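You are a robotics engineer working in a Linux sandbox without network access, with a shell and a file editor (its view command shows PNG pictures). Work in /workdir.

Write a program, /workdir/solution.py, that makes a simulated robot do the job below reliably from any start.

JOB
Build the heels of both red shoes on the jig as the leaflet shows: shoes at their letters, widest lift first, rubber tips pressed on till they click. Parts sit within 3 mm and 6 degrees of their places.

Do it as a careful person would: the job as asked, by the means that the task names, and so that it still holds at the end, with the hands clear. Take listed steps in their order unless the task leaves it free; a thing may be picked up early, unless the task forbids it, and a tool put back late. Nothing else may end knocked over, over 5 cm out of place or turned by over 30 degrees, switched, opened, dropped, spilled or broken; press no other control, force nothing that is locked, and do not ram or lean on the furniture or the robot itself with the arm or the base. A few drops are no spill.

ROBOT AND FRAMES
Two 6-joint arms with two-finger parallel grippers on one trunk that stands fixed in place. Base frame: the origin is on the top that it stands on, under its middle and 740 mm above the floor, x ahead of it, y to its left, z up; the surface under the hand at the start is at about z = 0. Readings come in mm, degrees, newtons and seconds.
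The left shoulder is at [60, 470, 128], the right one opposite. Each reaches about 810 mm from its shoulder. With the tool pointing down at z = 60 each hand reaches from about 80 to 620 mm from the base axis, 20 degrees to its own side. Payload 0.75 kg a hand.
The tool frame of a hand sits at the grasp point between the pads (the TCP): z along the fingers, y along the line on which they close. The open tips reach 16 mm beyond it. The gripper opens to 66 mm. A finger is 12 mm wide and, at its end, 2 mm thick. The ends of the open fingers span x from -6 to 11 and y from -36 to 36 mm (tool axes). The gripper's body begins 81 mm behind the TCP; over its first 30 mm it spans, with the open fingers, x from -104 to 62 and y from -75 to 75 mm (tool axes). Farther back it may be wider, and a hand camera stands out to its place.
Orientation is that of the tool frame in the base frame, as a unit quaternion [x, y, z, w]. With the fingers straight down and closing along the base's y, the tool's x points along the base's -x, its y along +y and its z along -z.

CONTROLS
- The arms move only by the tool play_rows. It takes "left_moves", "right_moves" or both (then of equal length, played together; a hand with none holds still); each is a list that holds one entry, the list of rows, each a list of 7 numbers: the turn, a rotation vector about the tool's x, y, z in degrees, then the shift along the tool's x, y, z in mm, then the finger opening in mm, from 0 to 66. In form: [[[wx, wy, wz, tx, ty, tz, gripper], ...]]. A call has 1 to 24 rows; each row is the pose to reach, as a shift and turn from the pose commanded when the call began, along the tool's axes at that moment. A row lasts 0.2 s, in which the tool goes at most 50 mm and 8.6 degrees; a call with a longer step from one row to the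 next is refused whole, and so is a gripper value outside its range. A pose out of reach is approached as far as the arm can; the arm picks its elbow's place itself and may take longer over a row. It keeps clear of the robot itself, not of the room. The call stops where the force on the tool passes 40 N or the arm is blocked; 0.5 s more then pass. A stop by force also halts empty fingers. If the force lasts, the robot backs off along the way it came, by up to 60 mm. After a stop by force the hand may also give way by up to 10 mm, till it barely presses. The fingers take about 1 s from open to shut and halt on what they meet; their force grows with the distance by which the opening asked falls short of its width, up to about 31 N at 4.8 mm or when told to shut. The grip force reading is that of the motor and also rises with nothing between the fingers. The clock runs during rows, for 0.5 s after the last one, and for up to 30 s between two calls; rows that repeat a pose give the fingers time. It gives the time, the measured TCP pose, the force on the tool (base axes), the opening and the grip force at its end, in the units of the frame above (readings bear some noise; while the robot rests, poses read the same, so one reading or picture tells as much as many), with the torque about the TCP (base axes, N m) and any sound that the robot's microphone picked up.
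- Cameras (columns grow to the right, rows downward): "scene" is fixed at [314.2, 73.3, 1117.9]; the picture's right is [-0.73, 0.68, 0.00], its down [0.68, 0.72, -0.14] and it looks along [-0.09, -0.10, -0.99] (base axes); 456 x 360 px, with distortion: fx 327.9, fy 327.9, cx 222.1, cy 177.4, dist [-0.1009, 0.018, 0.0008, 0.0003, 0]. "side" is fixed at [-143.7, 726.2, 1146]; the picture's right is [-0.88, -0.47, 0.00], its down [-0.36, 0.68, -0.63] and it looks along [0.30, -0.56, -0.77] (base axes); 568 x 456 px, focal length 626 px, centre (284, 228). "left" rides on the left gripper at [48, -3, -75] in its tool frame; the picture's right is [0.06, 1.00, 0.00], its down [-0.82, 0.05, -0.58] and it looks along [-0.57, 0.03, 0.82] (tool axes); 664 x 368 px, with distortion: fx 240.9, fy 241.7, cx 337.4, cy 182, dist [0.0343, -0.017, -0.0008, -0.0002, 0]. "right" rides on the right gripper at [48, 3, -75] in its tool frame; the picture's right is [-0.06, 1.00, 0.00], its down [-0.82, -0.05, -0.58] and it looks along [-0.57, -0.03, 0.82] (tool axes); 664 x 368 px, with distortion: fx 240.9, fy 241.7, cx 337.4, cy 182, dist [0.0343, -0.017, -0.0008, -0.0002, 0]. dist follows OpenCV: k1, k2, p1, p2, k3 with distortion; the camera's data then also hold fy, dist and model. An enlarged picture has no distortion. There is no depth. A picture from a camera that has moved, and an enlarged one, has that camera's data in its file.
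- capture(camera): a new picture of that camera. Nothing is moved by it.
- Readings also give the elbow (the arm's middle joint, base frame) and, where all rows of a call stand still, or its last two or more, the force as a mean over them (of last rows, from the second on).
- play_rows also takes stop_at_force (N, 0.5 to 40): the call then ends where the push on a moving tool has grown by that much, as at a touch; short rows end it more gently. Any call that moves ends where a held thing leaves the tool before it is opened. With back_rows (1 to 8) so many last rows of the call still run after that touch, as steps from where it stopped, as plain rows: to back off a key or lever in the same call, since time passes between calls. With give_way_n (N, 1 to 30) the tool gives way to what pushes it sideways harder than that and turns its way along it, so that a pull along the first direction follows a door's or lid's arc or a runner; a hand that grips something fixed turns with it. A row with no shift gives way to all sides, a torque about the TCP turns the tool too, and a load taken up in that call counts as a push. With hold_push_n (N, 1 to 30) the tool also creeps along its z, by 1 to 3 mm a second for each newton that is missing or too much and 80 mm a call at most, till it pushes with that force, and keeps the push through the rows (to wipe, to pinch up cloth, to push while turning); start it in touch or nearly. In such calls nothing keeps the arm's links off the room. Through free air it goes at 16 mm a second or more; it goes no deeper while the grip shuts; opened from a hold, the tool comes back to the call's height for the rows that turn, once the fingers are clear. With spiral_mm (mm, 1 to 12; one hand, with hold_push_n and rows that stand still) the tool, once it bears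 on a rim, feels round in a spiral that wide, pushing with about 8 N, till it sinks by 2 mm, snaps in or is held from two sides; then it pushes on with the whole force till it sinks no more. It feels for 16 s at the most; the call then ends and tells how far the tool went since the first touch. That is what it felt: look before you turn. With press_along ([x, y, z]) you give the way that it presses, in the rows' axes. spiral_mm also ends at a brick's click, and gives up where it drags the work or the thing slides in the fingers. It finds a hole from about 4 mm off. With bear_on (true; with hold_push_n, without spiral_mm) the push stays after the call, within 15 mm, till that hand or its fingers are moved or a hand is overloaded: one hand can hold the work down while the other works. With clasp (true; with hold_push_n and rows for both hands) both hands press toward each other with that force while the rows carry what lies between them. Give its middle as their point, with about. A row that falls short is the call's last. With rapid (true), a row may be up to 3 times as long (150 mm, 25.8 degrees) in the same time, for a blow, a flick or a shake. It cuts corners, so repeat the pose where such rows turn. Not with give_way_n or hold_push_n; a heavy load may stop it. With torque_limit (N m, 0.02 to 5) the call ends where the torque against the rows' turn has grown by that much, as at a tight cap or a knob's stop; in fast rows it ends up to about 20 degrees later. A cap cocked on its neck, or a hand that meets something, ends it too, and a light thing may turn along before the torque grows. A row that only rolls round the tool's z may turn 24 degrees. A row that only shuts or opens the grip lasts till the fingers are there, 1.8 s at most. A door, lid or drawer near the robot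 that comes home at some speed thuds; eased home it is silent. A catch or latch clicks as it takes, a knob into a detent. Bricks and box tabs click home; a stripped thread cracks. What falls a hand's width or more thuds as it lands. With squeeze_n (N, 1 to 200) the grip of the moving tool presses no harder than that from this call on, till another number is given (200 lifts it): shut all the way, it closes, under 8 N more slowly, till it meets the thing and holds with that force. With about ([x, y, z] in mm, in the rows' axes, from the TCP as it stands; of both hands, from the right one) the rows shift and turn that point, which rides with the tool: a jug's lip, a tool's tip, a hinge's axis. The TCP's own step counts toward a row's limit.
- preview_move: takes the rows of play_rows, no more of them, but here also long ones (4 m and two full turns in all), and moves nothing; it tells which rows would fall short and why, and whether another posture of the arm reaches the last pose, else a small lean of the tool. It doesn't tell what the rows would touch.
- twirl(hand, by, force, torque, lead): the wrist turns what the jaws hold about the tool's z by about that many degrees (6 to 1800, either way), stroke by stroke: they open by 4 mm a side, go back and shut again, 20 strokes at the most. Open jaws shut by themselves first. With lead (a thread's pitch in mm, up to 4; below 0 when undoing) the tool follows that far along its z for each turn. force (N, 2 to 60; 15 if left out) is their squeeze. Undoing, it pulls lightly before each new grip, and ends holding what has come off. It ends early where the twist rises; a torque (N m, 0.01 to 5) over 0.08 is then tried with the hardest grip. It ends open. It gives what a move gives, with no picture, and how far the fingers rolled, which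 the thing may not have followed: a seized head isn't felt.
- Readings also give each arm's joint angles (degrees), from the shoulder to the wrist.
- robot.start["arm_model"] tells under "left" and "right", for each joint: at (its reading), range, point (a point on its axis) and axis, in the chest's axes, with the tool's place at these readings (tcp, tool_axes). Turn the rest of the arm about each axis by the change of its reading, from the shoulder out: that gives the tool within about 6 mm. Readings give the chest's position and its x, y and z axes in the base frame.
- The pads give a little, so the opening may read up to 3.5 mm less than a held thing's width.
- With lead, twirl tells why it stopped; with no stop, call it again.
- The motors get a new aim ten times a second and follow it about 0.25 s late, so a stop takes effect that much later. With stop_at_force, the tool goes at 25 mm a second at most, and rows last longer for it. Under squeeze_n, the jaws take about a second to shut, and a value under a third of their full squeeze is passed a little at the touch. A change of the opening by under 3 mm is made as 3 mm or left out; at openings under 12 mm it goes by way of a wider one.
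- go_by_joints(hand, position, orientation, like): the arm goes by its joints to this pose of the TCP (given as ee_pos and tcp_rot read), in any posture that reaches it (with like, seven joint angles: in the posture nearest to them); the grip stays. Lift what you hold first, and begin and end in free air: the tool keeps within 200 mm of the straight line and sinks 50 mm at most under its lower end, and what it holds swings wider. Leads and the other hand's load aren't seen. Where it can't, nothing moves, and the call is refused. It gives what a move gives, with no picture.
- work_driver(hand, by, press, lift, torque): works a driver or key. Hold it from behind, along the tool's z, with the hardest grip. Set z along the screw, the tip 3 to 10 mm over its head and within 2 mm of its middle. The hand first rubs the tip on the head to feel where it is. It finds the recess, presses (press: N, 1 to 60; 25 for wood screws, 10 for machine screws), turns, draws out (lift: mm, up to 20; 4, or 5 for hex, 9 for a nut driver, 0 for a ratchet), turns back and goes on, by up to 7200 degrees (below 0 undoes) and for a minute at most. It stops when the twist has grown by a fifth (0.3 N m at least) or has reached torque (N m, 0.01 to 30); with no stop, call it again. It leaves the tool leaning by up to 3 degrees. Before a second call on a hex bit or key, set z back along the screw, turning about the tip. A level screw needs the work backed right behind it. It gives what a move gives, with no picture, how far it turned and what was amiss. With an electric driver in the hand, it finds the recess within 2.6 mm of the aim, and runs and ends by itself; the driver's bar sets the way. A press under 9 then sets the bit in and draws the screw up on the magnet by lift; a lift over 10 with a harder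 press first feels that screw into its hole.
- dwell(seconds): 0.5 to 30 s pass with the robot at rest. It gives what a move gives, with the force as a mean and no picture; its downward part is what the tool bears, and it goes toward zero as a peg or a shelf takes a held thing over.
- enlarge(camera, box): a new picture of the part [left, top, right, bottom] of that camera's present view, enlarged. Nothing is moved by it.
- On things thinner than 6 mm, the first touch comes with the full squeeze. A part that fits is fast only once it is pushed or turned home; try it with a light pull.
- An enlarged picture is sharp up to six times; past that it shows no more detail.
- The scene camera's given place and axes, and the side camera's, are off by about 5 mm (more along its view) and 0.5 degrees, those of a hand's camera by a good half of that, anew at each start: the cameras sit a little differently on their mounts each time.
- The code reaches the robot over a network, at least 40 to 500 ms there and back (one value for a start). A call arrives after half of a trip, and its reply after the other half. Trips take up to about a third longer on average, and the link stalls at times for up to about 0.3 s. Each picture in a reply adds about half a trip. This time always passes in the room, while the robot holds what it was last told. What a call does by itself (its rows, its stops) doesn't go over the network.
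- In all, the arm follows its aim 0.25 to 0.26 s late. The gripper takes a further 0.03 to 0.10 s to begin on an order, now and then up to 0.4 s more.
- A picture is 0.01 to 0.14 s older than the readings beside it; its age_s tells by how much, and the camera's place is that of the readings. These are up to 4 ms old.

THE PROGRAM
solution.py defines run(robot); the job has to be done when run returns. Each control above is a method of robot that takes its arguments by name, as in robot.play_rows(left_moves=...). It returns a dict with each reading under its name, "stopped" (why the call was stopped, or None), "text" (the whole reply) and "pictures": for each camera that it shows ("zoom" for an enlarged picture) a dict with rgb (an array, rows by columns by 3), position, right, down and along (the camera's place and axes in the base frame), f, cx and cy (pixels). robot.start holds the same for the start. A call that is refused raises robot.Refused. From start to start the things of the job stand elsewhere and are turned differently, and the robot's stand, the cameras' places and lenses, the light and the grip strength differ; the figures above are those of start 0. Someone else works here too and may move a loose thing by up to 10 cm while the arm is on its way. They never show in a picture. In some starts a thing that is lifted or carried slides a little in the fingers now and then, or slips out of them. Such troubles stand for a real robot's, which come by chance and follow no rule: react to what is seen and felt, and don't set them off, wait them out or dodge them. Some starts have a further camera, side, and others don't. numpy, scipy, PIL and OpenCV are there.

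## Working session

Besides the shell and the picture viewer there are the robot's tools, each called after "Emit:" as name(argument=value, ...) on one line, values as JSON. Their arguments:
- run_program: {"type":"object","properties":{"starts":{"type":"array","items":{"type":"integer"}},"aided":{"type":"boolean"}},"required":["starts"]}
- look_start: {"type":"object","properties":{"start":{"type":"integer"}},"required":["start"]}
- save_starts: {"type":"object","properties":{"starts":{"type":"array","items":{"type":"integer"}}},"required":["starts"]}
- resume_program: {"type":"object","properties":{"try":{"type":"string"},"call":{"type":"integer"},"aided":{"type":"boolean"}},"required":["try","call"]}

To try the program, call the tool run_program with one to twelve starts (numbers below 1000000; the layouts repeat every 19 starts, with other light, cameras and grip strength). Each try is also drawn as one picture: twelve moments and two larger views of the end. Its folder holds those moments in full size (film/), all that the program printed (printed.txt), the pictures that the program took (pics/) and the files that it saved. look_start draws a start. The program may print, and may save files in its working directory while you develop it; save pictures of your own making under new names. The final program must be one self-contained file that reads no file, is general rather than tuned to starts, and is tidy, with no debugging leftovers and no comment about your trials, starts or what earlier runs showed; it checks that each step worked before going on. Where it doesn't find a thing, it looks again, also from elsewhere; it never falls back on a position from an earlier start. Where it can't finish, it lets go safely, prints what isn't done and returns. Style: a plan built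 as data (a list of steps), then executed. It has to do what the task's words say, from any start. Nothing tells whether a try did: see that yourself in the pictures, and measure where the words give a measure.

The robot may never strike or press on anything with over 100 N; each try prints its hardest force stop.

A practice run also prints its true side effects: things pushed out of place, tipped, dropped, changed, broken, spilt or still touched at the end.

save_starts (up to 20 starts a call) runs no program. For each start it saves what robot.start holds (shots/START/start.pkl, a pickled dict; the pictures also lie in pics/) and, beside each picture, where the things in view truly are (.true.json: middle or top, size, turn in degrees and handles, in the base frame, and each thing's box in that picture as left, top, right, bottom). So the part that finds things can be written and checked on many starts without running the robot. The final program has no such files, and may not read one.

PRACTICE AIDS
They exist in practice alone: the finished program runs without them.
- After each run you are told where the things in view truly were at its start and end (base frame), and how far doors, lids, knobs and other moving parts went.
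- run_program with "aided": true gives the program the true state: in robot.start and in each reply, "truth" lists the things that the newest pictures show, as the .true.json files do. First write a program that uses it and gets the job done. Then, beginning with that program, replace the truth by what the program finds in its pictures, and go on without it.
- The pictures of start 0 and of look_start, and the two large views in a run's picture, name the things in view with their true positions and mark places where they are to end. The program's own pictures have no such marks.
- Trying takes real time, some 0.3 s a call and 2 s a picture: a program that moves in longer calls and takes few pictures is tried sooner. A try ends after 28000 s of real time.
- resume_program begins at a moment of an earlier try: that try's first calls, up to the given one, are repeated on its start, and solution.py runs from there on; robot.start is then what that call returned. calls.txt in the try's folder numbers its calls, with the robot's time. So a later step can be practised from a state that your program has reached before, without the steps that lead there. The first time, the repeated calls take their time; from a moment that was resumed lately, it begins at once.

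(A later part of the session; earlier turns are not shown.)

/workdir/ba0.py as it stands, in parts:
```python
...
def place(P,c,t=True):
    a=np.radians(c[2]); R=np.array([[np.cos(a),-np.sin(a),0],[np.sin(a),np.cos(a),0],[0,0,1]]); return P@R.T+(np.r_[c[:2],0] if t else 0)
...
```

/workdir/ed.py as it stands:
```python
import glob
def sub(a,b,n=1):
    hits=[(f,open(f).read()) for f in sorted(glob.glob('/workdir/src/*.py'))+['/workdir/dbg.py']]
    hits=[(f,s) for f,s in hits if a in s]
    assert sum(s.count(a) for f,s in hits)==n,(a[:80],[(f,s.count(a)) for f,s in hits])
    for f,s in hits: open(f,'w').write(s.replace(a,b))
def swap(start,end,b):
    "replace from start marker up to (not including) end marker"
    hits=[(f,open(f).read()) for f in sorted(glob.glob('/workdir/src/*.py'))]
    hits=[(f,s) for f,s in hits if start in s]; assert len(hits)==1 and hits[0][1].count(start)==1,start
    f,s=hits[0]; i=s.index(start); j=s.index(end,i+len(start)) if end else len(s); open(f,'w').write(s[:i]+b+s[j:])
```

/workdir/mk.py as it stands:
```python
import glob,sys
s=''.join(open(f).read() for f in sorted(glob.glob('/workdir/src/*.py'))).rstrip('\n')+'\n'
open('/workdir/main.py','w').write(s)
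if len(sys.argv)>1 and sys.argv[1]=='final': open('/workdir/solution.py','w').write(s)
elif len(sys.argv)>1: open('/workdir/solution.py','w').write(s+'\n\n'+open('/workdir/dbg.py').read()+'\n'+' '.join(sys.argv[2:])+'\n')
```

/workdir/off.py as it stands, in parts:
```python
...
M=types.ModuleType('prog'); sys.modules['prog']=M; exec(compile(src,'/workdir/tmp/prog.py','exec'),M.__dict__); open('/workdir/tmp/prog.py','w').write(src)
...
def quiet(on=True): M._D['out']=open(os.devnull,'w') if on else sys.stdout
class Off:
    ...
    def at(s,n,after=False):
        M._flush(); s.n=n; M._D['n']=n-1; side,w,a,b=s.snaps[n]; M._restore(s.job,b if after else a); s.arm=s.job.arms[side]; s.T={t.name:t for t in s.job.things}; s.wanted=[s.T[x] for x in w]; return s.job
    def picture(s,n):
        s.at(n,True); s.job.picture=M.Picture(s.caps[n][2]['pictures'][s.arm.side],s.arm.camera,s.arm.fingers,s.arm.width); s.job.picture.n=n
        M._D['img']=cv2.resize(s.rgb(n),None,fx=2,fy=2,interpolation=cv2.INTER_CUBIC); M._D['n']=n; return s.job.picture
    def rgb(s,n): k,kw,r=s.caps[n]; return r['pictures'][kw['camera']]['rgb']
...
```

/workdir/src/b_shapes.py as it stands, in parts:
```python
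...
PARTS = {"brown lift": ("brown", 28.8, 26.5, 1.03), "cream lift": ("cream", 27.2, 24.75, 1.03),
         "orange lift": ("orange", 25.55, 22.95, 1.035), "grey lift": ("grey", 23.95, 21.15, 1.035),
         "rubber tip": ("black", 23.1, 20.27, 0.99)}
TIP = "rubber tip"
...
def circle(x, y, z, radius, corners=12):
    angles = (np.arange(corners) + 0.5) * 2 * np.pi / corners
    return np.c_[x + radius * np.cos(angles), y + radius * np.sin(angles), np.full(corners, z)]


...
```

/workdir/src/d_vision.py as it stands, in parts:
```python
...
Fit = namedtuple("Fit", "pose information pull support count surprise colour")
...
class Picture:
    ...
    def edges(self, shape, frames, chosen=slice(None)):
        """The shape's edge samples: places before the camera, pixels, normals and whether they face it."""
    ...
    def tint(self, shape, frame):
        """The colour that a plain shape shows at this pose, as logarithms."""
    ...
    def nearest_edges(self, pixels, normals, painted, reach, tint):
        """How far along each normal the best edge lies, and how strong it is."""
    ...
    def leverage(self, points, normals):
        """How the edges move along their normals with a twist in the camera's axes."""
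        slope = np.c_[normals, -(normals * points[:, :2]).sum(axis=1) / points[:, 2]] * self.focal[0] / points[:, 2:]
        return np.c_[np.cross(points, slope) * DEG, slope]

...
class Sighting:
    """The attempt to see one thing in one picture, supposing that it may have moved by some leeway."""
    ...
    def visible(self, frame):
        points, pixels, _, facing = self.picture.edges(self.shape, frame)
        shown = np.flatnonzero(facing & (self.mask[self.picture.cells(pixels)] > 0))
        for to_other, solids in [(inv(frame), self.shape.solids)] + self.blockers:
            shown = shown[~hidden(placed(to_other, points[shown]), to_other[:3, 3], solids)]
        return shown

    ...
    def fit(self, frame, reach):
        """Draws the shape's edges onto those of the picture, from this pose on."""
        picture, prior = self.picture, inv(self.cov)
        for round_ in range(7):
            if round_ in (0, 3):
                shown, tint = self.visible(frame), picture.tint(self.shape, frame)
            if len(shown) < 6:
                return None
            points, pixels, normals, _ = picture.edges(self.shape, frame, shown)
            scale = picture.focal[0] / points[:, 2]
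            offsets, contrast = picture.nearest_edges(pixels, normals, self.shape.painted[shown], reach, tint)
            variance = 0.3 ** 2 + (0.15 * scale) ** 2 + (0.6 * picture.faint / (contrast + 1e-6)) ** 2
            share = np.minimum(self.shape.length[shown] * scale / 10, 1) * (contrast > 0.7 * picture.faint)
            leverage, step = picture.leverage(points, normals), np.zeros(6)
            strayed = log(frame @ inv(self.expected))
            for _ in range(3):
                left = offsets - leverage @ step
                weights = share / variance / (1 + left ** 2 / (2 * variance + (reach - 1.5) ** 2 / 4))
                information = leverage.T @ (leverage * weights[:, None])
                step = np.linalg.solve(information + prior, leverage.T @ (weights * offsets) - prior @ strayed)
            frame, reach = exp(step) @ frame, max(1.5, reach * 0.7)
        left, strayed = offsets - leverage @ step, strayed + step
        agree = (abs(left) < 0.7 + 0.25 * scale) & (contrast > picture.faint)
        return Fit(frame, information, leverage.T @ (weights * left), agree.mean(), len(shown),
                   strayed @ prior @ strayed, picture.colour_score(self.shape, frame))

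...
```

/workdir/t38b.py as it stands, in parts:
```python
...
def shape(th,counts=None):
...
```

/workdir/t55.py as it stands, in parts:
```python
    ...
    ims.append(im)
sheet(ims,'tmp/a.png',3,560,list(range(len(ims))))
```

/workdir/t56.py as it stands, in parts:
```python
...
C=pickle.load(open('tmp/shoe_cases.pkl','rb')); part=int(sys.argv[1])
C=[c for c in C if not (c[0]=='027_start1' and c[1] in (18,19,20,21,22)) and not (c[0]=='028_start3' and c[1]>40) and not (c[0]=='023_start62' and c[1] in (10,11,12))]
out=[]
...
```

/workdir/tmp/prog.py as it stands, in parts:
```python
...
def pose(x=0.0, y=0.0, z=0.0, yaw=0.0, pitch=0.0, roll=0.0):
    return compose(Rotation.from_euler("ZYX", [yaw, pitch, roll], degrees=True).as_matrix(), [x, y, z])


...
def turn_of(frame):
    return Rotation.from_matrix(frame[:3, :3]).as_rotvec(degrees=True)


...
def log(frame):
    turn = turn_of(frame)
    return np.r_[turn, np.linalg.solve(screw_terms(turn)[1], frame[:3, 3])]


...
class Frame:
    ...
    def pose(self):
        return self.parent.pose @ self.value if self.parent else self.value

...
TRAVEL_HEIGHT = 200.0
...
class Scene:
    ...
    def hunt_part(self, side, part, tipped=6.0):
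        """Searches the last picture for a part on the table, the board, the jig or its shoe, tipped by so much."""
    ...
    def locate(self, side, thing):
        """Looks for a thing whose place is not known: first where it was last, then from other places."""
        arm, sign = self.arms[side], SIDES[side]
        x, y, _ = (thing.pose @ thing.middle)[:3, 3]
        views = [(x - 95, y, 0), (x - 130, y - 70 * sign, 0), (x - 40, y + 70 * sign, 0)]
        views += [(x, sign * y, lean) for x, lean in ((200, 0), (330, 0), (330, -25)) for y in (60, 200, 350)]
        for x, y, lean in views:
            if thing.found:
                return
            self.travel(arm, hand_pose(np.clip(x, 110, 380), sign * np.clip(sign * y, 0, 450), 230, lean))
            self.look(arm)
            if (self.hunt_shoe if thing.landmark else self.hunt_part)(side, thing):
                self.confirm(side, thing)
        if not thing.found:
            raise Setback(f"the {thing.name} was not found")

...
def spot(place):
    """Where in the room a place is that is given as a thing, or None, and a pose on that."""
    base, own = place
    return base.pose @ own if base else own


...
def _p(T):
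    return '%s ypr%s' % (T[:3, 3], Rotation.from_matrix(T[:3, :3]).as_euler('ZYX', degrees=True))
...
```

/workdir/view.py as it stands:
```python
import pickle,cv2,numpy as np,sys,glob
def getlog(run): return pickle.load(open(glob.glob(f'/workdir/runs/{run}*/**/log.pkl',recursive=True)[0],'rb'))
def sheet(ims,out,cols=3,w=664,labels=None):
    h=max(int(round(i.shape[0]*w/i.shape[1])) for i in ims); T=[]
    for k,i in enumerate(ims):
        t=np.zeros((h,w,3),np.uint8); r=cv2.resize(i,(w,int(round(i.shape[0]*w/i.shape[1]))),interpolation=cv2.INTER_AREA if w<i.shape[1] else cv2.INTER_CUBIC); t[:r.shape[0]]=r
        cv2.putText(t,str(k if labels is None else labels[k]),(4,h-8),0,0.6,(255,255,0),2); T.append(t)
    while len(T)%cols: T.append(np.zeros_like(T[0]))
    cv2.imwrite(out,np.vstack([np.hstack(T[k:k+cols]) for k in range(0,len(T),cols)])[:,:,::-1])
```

```bash
cd /workdir && cat > t64.py <<'E'
from off import *
from view import sheet
quiet(); ims=[];L=[]
for run,side,k in (('029_start100','right','rubber tip'),('029_start94','right','rubber tip'),('023_start62','right','rubber tip'),('023_start62','right','grey lift'),('023_start62','left','grey lift'),('022_start60','left','grey lift'),('022_start66','right','grey lift'),('029_start116','left','grey lift')):
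    O=Off(run); n=[n for n,(s,w,a,b) in O.snaps.items() if w==[side+' board'] and n<12][-1]
    P=O.picture(n); j=O.job; p=j.parts[side,k]; p.found=False; fits=[]
    att=M.Sighting.attempt
    def g(x,*a):
        f=att(x,*a)
        if f: fits.append(f)
        return f
    M.Sighting.attempt=g; ok=j.hunt_part(side,p,1.5); M.Sighting.attempt=att
    f=max(fits,key=M.merit); T=P.camera.pose@f.pose
    print(run,side,k,ok,M._p(np.linalg.inv(j.boards[side].pose)@T),'n%d sup%.2f col%.2f faint %.3f'%(f.count,f.support,f.colour,P.faint))
    s=M.Sighting(P,p,j.things); shown=s.visible(f.pose); pts,px,nn,_=P.edges(p.shape,f.pose,shown); off,con=P.nearest_edges(px,nn,p.shape.painted[shown],1.5,P.tint(p.shape,f.pose))
    good=(abs(off)<.7+.25*241/pts[:,2])&(con>P.faint); c=np.int32(px.mean(0))-40; c=np.maximum(c,0); im=cv2.resize(O.rgb(n)[c[1]:c[1]+80,c[0]:c[0]+80],None,fx=5,fy=5,interpolation=cv2.INTER_CUBIC)
    for u,gd in zip(px,good): cv2.circle(im,tuple(np.int32((u-c+.5)*5)),2,(0,255,255) if gd else (255,0,255),-1)
    ims.append(im); L.append(run[4:])
sheet(ims,'tmp/a.png',4,400,L)
E
python t64.py
```

```text
029_start100 right rubber tip True [-84.7 -94.   14. ] ypr[ 0.  -1.7  0.1] n75 sup0.68 col0.78 faint 0.026
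029_start94 right rubber tip True [-84.6 -94.7  14.3] ypr[-0.1 -1.  -0.4] n75 sup0.63 col0.74 faint 0.034
023_start62 right rubber tip True [-84.4 -94.3  13.1] ypr[-0.3 -1.2 -0.2] n75 sup0.69 col0.31 faint 0.025
023_start62 right grey lift True [  2.6 -10.8   9.3] ypr[ 1.9 -0.8  0.3] n64 sup0.66 col0.16 faint 0.025
023_start62 left grey lift True [ 2.5 96.  11.6] ypr[-0.1 -1.   0.9] n64 sup0.67 col0.64 faint 0.030
022_start60 left grey lift True [ 1.5 95.  13.8] ypr[ 2.1 -0.4  0.1] n64 sup0.64 col0.74 faint 0.034
022_start66 right grey lift True [ 3.1 -9.9 11.1] ypr[-1.9 -0.7  0.5] n64 sup0.69 col0.73 faint 0.020
029_start116 left grey lift True [ 2.4 95.5 12. ] ypr[ 1.5 -0.6  0.5] n64 sup0.73 col0.60 faint 0.030
```

View /workdir/tmp/a.png

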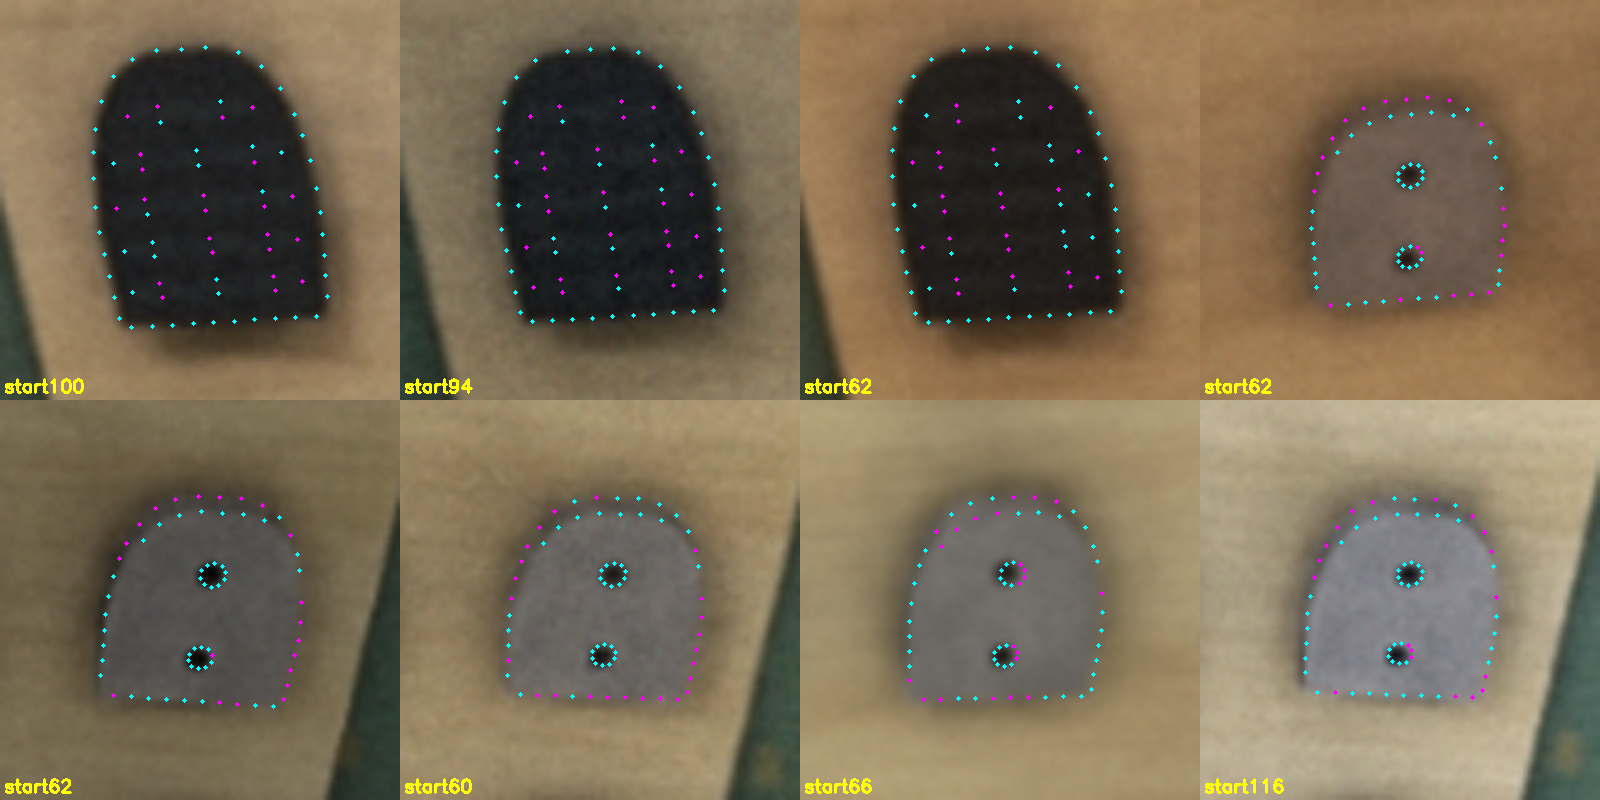

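```bash
cd /workdir && python - <<'E'
import glob,re,numpy as np,collections
for run in ('022','023','029'):
  for d in sorted(glob.glob(f'runs/{run}*')):
    S=collections.defaultdict(list); rej=collections.Counter()
    for l in open(d+'/trace.txt'):
        m=re.match(r'\s+([+-]) (left|right) (\w+) (lift|tip) n(\d+) sup([\d.]+)',l)
        if m and m[1]=='+': S[m[3]].append(float(m[6]))
    print(d[5:].replace('_start','/'),*['%s %.2f/%.2f'%(k[:2],min(v),np.median(v)) for k,v in S.items()],end=' | ' if int(d.split('start')[1])%2 else '\n')
E
```

```text
022/57 br 0.73/0.97 cr 0.89/0.94 or 0.76/0.94 gr 0.72/0.92 ru 0.63/0.93 | 022/60 br 0.69/0.91 cr 0.69/0.90 or 0.78/0.90 gr 0.62/0.87 ru 0.63/0.92
022/63 br 0.82/0.93 cr 0.77/0.94 or 0.83/0.92 gr 0.80/0.95 ru 0.65/0.92 | 022/64 br 0.69/0.91 cr 0.73/0.88 or 0.68/0.92 gr 0.72/0.89 ru 0.63/0.86
022/66 br 0.87/0.97 cr 0.85/0.92 or 0.82/0.92 gr 0.67/0.95 ru 0.70/0.92
022/67 br 0.81/0.93 cr 0.78/0.92 or 0.64/0.93 gr 0.81/0.90 ru 0.66/0.96 | 022/69 br 0.80/0.95 cr 0.88/0.95 or 0.76/0.94 gr 0.77/0.96 ru 0.67/0.93 | 022/70 br 0.82/0.90 cr 0.72/0.91 or 0.78/0.93 gr 0.83/0.89 ru 0.62/0.90
022/71 br 0.76/0.91 cr 0.74/0.94 or 0.76/0.94 gr 0.73/0.91 ru 0.62/0.90 | 022/72 br 0.87/0.96 cr 0.77/0.95 or 0.80/0.97 gr 0.80/0.94 ru 0.76/0.91
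023/58 br 0.79/0.94 cr 0.71/0.91 or 0.83/0.94 gr 0.81/0.93 ru 0.63/0.85
023/59 br 0.81/0.96 cr 0.84/0.94 or 0.84/0.94 gr 0.67/0.95 ru 0.78/0.93 | 023/61 br 0.78/0.96 cr 0.87/0.97 or 0.84/0.93 gr 0.70/0.95 ru 0.64/0.95 | 023/62 br 0.70/0.93 cr 0.78/0.91 or 0.68/0.90 gr 0.67/0.92 ru 0.60/0.77
023/65 br 0.81/0.95 cr 0.80/0.92 or 0.84/0.95 gr 0.84/0.92 ru 0.67/0.95 | 023/68 br 0.67/0.94 cr 0.71/0.92 or 0.78/0.93 gr 0.70/0.94 ru 0.63/0.92
023/73 br 0.82/0.95 cr 0.84/0.96 or 0.84/0.95 gr 0.75/0.96 ru 0.63/0.95 | 023/74 br 0.85/0.94 cr 0.83/0.92 or 0.79/0.90 gr 0.78/0.93 ru 0.70/0.92
023/75 br 0.73/0.92 cr 0.73/0.89 or 0.79/0.92 gr 0.77/0.93 ru 0.60/0.85 | 023/78 br 1.00/1.00 cr 0.91/0.94 or 0.90/0.95 gr 0.75/0.84 ru 0.73/0.85
023/81 br 0.84/0.97 cr 0.83/0.96 or 0.83/0.94 gr 0.86/0.94 ru 0.79/0.94 | 023/86 br 0.83/0.96 cr 0.84/0.96 or 0.78/0.93 gr 0.87/0.96 ru 0.84/0.94
029/100 br 0.69/0.89 cr 0.67/0.93 or 0.68/0.93 gr 0.78/0.85 ru 0.69/0.92
029/112 br 0.88/0.94 cr 0.75/0.95 or 0.83/0.96 gr 0.83/0.95 ru 0.73/0.89
029/116 br 0.75/0.95 cr 0.81/0.93 or 0.85/0.95 gr 0.69/0.95 ru 0.65/0.90
029/119 br 0.79/0.94 cr 0.78/0.93 or 0.81/0.94 gr 0.78/0.96 ru 0.64/0.86 | 029/135 br 0.81/0.93 cr 0.66/0.92 or 0.77/0.91 gr 0.76/0.93 ru 0.56/0.84 | 029/87 br 0.83/0.96 cr 0.82/0.94 or 0.84/0.96 gr 0.88/0.96 ru 0.82/0.92 | 029/90 br 0.86/0.95 cr 0.77/0.94 or 0.83/0.94 gr 0.83/0.93 ru 0.67/0.87
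029/93 br 0.88/0.95 cr 0.83/0.93 or 0.79/0.96 gr 0.83/0.93 ru 0.65/0.92 | 029/94 br 0.77/0.94 cr 0.74/0.92 or 0.72/0.90 gr 0.73/0.87 ru 0.63/0.77
029/97 br 0.73/0.95 cr 0.87/0.96 or 0.76/0.94 gr 0.77/0.95 ru 0.63/0.87 | 
```

```bash
cd /workdir && python - <<'E'
from ed import *
sub('''        return Fit(frame, information, leverage.T @ (weights * left), agree.mean(), len(shown),''','''        support = np.average(agree, weights=1 - 0.5 * self.shape.plain * self.shape.painted[shown])
        return Fit(frame, information, leverage.T @ (weights * left), support, len(shown),''')
E
cat > ev.sh <<'E'
#!/bin/bash
# ev.sh RUNDIR fromPIC toPIC pattern
sed -n "/^PIC $2 /,/^PIC $3 /p" /workdir/runs/$1/trace.txt | grep -E "PIC|play|advance|SETBACK|$4" | sed 's/  */ /g; s/\[ /[/g; s/ \]/]/g; s/ call [0-9]*//; s/ cpu.*//; s/ trail \[[^]]*\]//; s/ sd .*//' | sed 's/^PIC \([0-9]*\).*/PIC \1/' | tr '\n' '~' | sed 's/PIC \([0-9]*\)~/P\1/g' | tr '~' '\n' | cut -c1-130
E
chmod +x ev.sh; ./ev.sh 029_start100 59 64 'right cream'; echo; ./ev.sh 029_start94 85 90 'right grey'; echo;  ./ev.sh 029_start97 77 82 'right cream'
```

```text
P59 + right cream lift n70 sup0.67 sur0 col0.52 in hand [-10.4 -0.3 -16.4] ypr[0.3 16.6 -0.2]
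 play right 10 t298 [255.3 22.7 168.5] ypr[0.2 -16.5 0.1] F [-1.4 0.9 1.1] w 49.4 
P60 + right cream lift n70 sup0.80 sur0 col0.56 in hand [-10.4 -0.3 -16.4] ypr[0.3 16.4 -0.1]
 play right 7 t302 [255.1 25.9 161.2] ypr[-0.1 -16.9 0.8] F [-0.9 2.9 13.1] w 49.4 
 play right 3 t303 [254.7 25.8 160.7] ypr[-0.2 -16.9 1.1] F [-1.1 3. 14.1] w 49.4 
 == advance 7.5 miss [-0.2 2.6 7.5]
P61 + right cream lift n70 sup0.81 sur0 col0.58 in hand [-10.4 -0.3 -16.3] ypr[0.4 16.5 -0.1]
 play right 8 t307 [255. 26.2 175.3] ypr[-0.4 -16.8 0.7] F [-1.1 -6.7 -2.4] w 49.4 
SETBACK the right cream lift did not go on
P62 + right cream lift n69 sup0.81 sur0 col0.55 in hand [-10.4 -0.3 -16.3] ypr[0.4 16.6 -0.]
P63 + right cream lift n70 sup0.80 sur0 col0.55 in hand [-10.3 -0.3 -16.2] ypr[0.4 16.6 -0.]
 play right 10 t313 [256.1 23.3 183.5] ypr[-0. -16.7 -0.] F [0.9 -0.1 1.4] w 49.4 
P64

P85 + right grey lift n54 sup0.87 sur1 col0.49 in hand [-10.2 -0.1 -14.8] ypr[0.5 20.8 0.4]
 play right 10 t437 [260.1 19.8 164.6] ypr[-0.3 -20.7 -1.2] F [-1.8 -4.4 -0.8] w 42.4 
P86 + right grey lift n54 sup0.89 sur0 col0.46 in hand [-10.2 -0.1 -14.7] ypr[0.5 21. 0.4]
 play right 6 t440 [260.4 22.9 162.3] ypr[-0.8 -22.2 1.] F [-0.2 5.5 11.3] w 42.4 
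 play right 3 t441 [260.5 23.2 162.3] ypr[-0.8 -22.2 1.3] F [0. 4.9 12.6] w 42.4 
 == advance 10.2 miss [0.8 2.8 10.2]
P87 + right grey lift n54 sup0.85 sur8 col0.52 in hand [-10.1 -0.1 -14.6] ypr[0.6 22. 0.4]
 play right 8 t444 [261.6 22.9 175.6] ypr[-0.9 -22.3 1.4] F [-1.3 -6.3 -3.3] w 42.4 
SETBACK the right grey lift did not go on
P88 + right grey lift n54 sup0.87 sur1 col0.47 in hand [-10.1 -0.1 -14.5] ypr[0.6 22.5 0.4]
P89 + right grey lift n54 sup0.83 sur0 col0.45 in hand [-10.1 -0.1 -14.6] ypr[0.6 22.6 0.5]
 play right 10 t449 [259.8 21.2 185.3] ypr[-0.5 -22.7 0.3] F [-0.7 0.3 2.3] w 42.4 
P90

P77 + right cream lift n68 sup0.97 sur0 col0.52 in hand [-10.4 -0.1 -11.5] ypr[0.1 23.5 0.]
 play right 10 t446 [255.1 22.4 163.8] ypr[0.9 -23.8 -0.5] F [-0.7 -0.3 1.1] w 49.8 
P78 + right cream lift n68 sup0.96 sur0 col0.52 in hand [-10.4 -0.1 -11.5] ypr[0.1 23.4 0.]
 play right 7 t449 [255.3 25.2 159.6] ypr[0.6 -24.6 0.4] F [-1.1 1.6 13.3] w 49.8 
 play right 3 t450 [255.4 26.2 159.8] ypr[0.4 -24.8 0.8] F [-0.4 2.7 14.7] w 49.8 
 == advance 11.6 miss [0.6 3.1 11.6]
P79 + right cream lift n68 sup0.99 sur13 col0.50 in hand [-10.3 -0.1 -11.2] ypr[0.2 24.8 0.]
 play right 7 t453 [256.3 25. 169.1] ypr[0.5 -24.8 -0.1] F [-2.3 -7. -3.] w 49.8 
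SETBACK the right cream lift did not go on
P80 + right cream lift n68 sup0.99 sur0 col0.52 in hand [-10.3 -0.1 -11.2] ypr[0.2 25. -0.]
P81 + right cream lift n68 sup0.99 sur0 col0.52 in hand [-10.3 -0.1 -11.2] ypr[0.2 25.1 -0.]
 play right 10 t457 [253.9 23.5 178.3] ypr[1. -25.4 -0.2] F [1. 1.8 2.] w 49.8 
P82
```

```bash
cd /workdir && cat > t65.py <<'E'
from off import *
from numpy.linalg import inv
quiet(); np.set_printoptions(precision=1,suppress=True,linewidth=200); rows=[]
for d in sorted(sum((glob.glob(f'/workdir/runs/{r}*') for r in sys.argv[1:]),[])):
    O=Off(d[14:]); L=open(O.dir+'/trace.txt').read().split('\n'); ev=[]; step=''
    for i,l in enumerate(L):
        if l.startswith('STEP'): step=l
        if l.startswith('PIC'): n=int(l.split()[1])
        if '== advance' in l and 'put the' in step and n+1 in O.snaps:
            side=O.snaps[n][0]; load=O.snaps[n][3]['arms'][side][4]
            if not load or len(O.snaps[n][1])<2: continue
            o=[]
            for m in (n,n+1):
                j=O.at(m,True); p=O.T[load]; o.append(M.log(inv(M.spot(p.place))@p.pose)[[3,4,2,0,1]] if 0 else np.r_[(inv(M.spot(p.place))@p.pose)[:3,3],M.turn_of(inv(M.spot(p.place))@p.pose)])
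            fail=any('did not go on' in x for x in L[i:i+12])
            rows.append((d[14:],n,load,j.jig.pose[1,3]>45,fail,o[0],o[1]))
pickle.dump(rows,open('tmp/place.pkl','wb'))
for side in ('right','left'):
  for far in (0,1):
    R=[r for r in rows if r[2].startswith(side) and r[3]==far]; ok=[r for r in R if not r[4]]
    print(side,far,len(R),'fails',len(R)-len(ok),'hover',np.mean([r[5] for r in ok],0),np.std([r[5] for r in ok],0),'threaded',np.mean([r[6] for r in ok],0),np.std([r[6] for r in ok],0))
for r in rows:
    if r[4]: print(r[0],r[1],r[2],int(r[3]),r[5],r[6])
E
python t65.py 022 023 029
```

```text
right 0 66 fails 0 hover [ 0.  -0.1 23.6  0.   0.1 -0. ] [0.5 0.4 9.9 0.3 0.3 0.2] threaded [ 0.3 -0.   9.9 -0.1  0.2  0.1] [0.4 0.4 7.7 0.2 0.4 0.2]
right 1 100 fails 8 hover [ 0.1 -0.1 23.  -0.1  0.  -0.1] [ 0.5  0.5 10.   0.3  0.2  0.2] threaded [ 0.1  0.2  9.8 -0.1  0.1 -0.1] [0.6 0.6 7.3 0.3 0.2 0.2]
left 0 66 fails 0 hover [ 0.1  0.  23.2  0.   0.1  0.1] [ 0.5  0.6 10.   0.3  0.3  0.2] threaded [ 0.3 -0.1  9.9  0.1  0.1  0. ] [0.4 0.5 7.8 0.2 0.5 0.2]
left 1 91 fails 1 hover [ 0.1  0.  23.5  0.   0.1 -0. ] [ 0.5  0.5 10.   0.3  0.2  0.2] threaded [ 0.3  0.1 10.1  0.1  0.1 -0.1] [0.3 0.4 7.6 0.2 0.2 0.2]
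023_start58 57 right cream lift 1 [-0.3  0.1 31.1  0.1  0.2  0.1] [ 2.6  1.  26.2  1.2  0.2  0.2]
023_start68 103 right grey lift 1 [ 1.  -0.1 15.4  0.1 -0.  -0.5] [ 1.2  1.6 12.5  1.4  0.4 -0.1]
029_start100 60 right cream lift 1 [ 0.7 -0.4 31.3 -0.3  0.  -0. ] [ 0.1  2.5 23.7  0.8 -0.1  0.1]
029_start135 187 left rubber tip 1 [-0.8 -0.4  9.2 -0.7  1.1 -0.5] [ 3.7 -0.2  3.8 -0.1 -0.1  0.3]
029_start90 128 right rubber tip 1 [ 0.7  0.2 13.3  0.5 -0.1  0.1] [-0.4  1.9  2.2  0.2  0.1  0.3]
029_start94 86 right grey lift 1 [ 0.5 -0.7 13.6 -0.6  0.4 -0.3] [ 1.6  2.8 12.   1.6  0.   0.3]
029_start94 109 right rubber tip 1 [ 0.1  0.   9.9 -0.1  0.2 -0.1] [ 2.6  0.4  3.8  0.5 -0.7 -0. ]
029_start97 78 right cream lift 1 [ 0.9 -0.9 30.5 -0.3 -0.1 -0. ] [ 1.4  3.2 26.7  1.1  0.5  0.1]
029_start97 134 right rubber tip 1 [-0.3 -0.7  9.7  0.3  1.3  0.1] [ 4.  -1.3  4.5 -0.2  0.2 -0.2]
```

```bash
cd /workdir && ./ev.sh 029_start116 21 34 'right shoe' | cut -c1-118; echo; ./ev.sh 029_start90 17 21 'right shoe'| cut -c1-118
```

```text
P21 + right shoe n94 sup0.91 sur4 col0.40 in hand [-56.8 -3.7 5.9] ypr[0.1 12.3 11.3]
 play right 52 t199 [252.2 -206.1 157.3] ypr[1.3 -11.6 -11.8] F [-0.3 1.2 -1.5] w 54.1 
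P22 + right shoe n95 sup0.98 sur7 col0.51 in hand [-57.3 -3.8 6.3] ypr[0.2 12.5 11.3]
 play right 10 t202 [349. -100.3 150.2] ypr[1.1 -11.9 -12.2] F [-5.2 -7. -5.1] w 54.1 
 play right 10 t205 [353.7 -99.4 146.2] ypr[1.4 -12.2 -11.5] F [0.8 -0.2 -1.5] w 54.1 
P23 + right shoe n95 sup0.94 sur1 col0.52 in hand [-57.5 -3.7 6.5] ypr[0.2 12.6 11.2]
 play right 10 t208 [353.1 -98.1 130.2] ypr[1.7 -12.2 -11.9] F [-1.5 -2.3 -3.2] w 54.1 
P24 + right shoe n95 sup0.98 sur0 col0.50 in hand [-57.5 -3.7 6.5] ypr[0.2 12.7 11.2]
 play right 6 t211 [353.6 -98.4 117.8] ypr[1.8 -12.5 -11.5] F [0. 1.4 -1.7] w 54.1 
 == advance 0.6 miss [0.6 -0. 0.6]
P25 + right shoe n95 sup0.99 sur0 col0.52 in hand [-57.5 -3.7 6.5] ypr[0.2 12.7 11.1]
 play right 7 t214 [353.6 -97.7 106.4] ypr[1.7 -12.6 -11.3] F [-3.7 -1.5 5.3] w 53.8 
 play right 3 t215 [353.1 -96.1 102.6] ypr[1.6 -12.9 -11.1] F [-3.1 0.9 9.9] w 53.8 
 == advance 2.4 miss [0.1 2.2 2.4]
P26 + right shoe n90 sup0.99 sur10 col0.52 in hand [-57.2 -3.6 7.3] ypr[0.1 13.4 10.7]
 play right 1 t216 [355. -97. 97.8] ypr[1.6 -12.9 -11.3] F [0.4 0.8 2.5] w 65.8 
 play right 11 t220 [358.4 -96.8 159.1] ypr[2.1 -13.2 -11.6] F [0.9 0.1 -3.6] w 65.8 
 play right 11 t223 [283.5 -122.9 180.] ypr[-1.4 -5.2 -0.4] F [3.1 5. 1.4] w 65.8 
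P27 + right shoe n146 sup0.94 sur1 col0.67 in right board [-83.1 88.9 96.5] ypr[-0.3 -0.1 -0.4]
 play right 10 t226 [280.7 -169.3 180.7] ypr[-1.4 -5.5 -0.3] F [1.1 3.4 1.9] w 65.8 
P28 + right shoe n120 sup0.95 sur0 col0.59 in right board [-83.1 88.9 96.5] ypr[-0.3 -0.1 -0.4]
SETBACK the right shoe does not sit on the jig
 play right 1 t228 [280.9 -169.1 180.1] ypr[-1.4 -5.3 -0.4] F [0.7 3.3 1.2] w 65.8 
STEP set the right shoe on the jig
 play right 18 t233 [340. -95.4 167.4] ypr[-0.7 -12.4 -0.1] F [-0.6 -0.6 1.6] w 65.8 
P29 + right shoe n113 sup0.96 sur4 col0.44 in right board [-84. 87.5 97.7] ypr[-0.3 -0.3 -0.2]
 play right 10 t236 [345.2 -97.5 131.1] ypr[-1.5 -12.3 -0.3] F [-1. 0.5 1.5] w 65.8 
P30 + right shoe n115 sup0.93 sur3 col0.44 in right board [-83.9 87.5 97.8] ypr[-0.3 -0.2 -0.2]
 play right 10 t240 [353.2 -98.2 98.9] ypr[-1. -12. -0.5] F [-0.3 0.5 1.1] w 65.8 
 == advance -0.7 miss [0.7 -0.3 -0.5]
P31 + right shoe n90 sup0.96 sur12 col0.44 in right board [-83.6 88. 98.2] ypr[-0.2 -0.1 -0.1]
 play right 1 t242 [353. -97.8 98.2] ypr[-1. -11.8 -0.5] F [-1.7 -0.8 2.6] w 51.0 
 play right 12 t245 [354. -97.9 170.5] ypr[-0.6 -11.7 -0.5] F [-0.2 0.5 -6.5] w 51.0 
P32 + right shoe n83 sup0.96 sur3 col0.45 in hand [-57.5 -3.9 11.9] ypr[0.5 11.8 0.9]
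 play right 22 t251 [215.5 -84.6 167.1] ypr[0.8 -11.2 -1.5] F [0.3 -0.2 -1.6] w 51.0 
P33 + right shoe n81 sup0.96 sur0 col0.45 in hand [-57.5 -3.8 12.1] ypr[0.5 12. 1.]
 play right 10 t255 [308.4 25.4 164.1] ypr[0.3 -11.9 -1.8] F [-4.8 -11.2 -7.] w 51.0 
 play right 11 t258 [310.8 25.4 156.8] ypr[1. -11.8 -1.5] F [-3.7 -5.7 -3.6] w 51.0 
P34

P17 + right shoe n78 sup0.96 sur0 col0.40 in hand [-56.2 -3.6 12.8] ypr[0.2 12.4 1.2]
 play right 11 t103 [304.3 27.7 140.4] ypr[0.1 -12.4 -1.5] F [-1.7 -5. -3.8] w 50.8 
P18 + right shoe n78 sup0.99 sur0 col0.40 in hand [-56.1 -3.6 13.] ypr[0.2 12.5 1.3]
 play right 6 t105 [311.8 28.2 130.5] ypr[-0.4 -13. -1.1] F [4.2 6.6 4.1] w 50.8 
 play right 3 t106 [313.4 26.2 125.9] ypr[-0.5 -13.1 -1.6] F [2.9 5.4 2.7] w 50.8 
 == advance -1.4 miss [8.1 -2.1 -1.4]
P19 - right shoe n77 sup0.16 sur3 col0.16
 + right shoe n78 sup0.96 sur2 col0.40 WIDE5 in hand [-53.5 -3.2 19.4] ypr[-0.4 19.4 2.2]
 play right 7 t109 [313.7 26. 146.7] ypr[-0.5 -13.1 -1.6] F [-4.2 -10.3 -5.9] w 50.8 
SETBACK the right shoe did not go on
P20 + right shoe n78 sup0.95 sur0 col0.39 in hand [-53.5 -3.2 19.4] ypr[-0.4 19.4 2.2]
STEP set the right shoe on the jig
P21
```

```bash
cd /workdir && python - <<'E'
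from ed import *
sub('''        views = [(x - 95, y, 0), (x - 130, y - 70 * sign, 0), (x - 40, y + 70 * sign, 0)]
''','''        height = 230 if thing.landmark else TRAVEL_HEIGHT
        views = [(x - 95, y, 0), (x - 10, y, 0), (x - 130, y - 70 * sign, 0), (x - 40, y + 70 * sign, 0)]
''')
sub('sign * np.clip(sign * y, 0, 450), 230, lean))','sign * np.clip(sign * y, 0, 450), height, lean))')
E
cp -r src tmp/src_030; python mk.py dev
```

```text
(no output)
```

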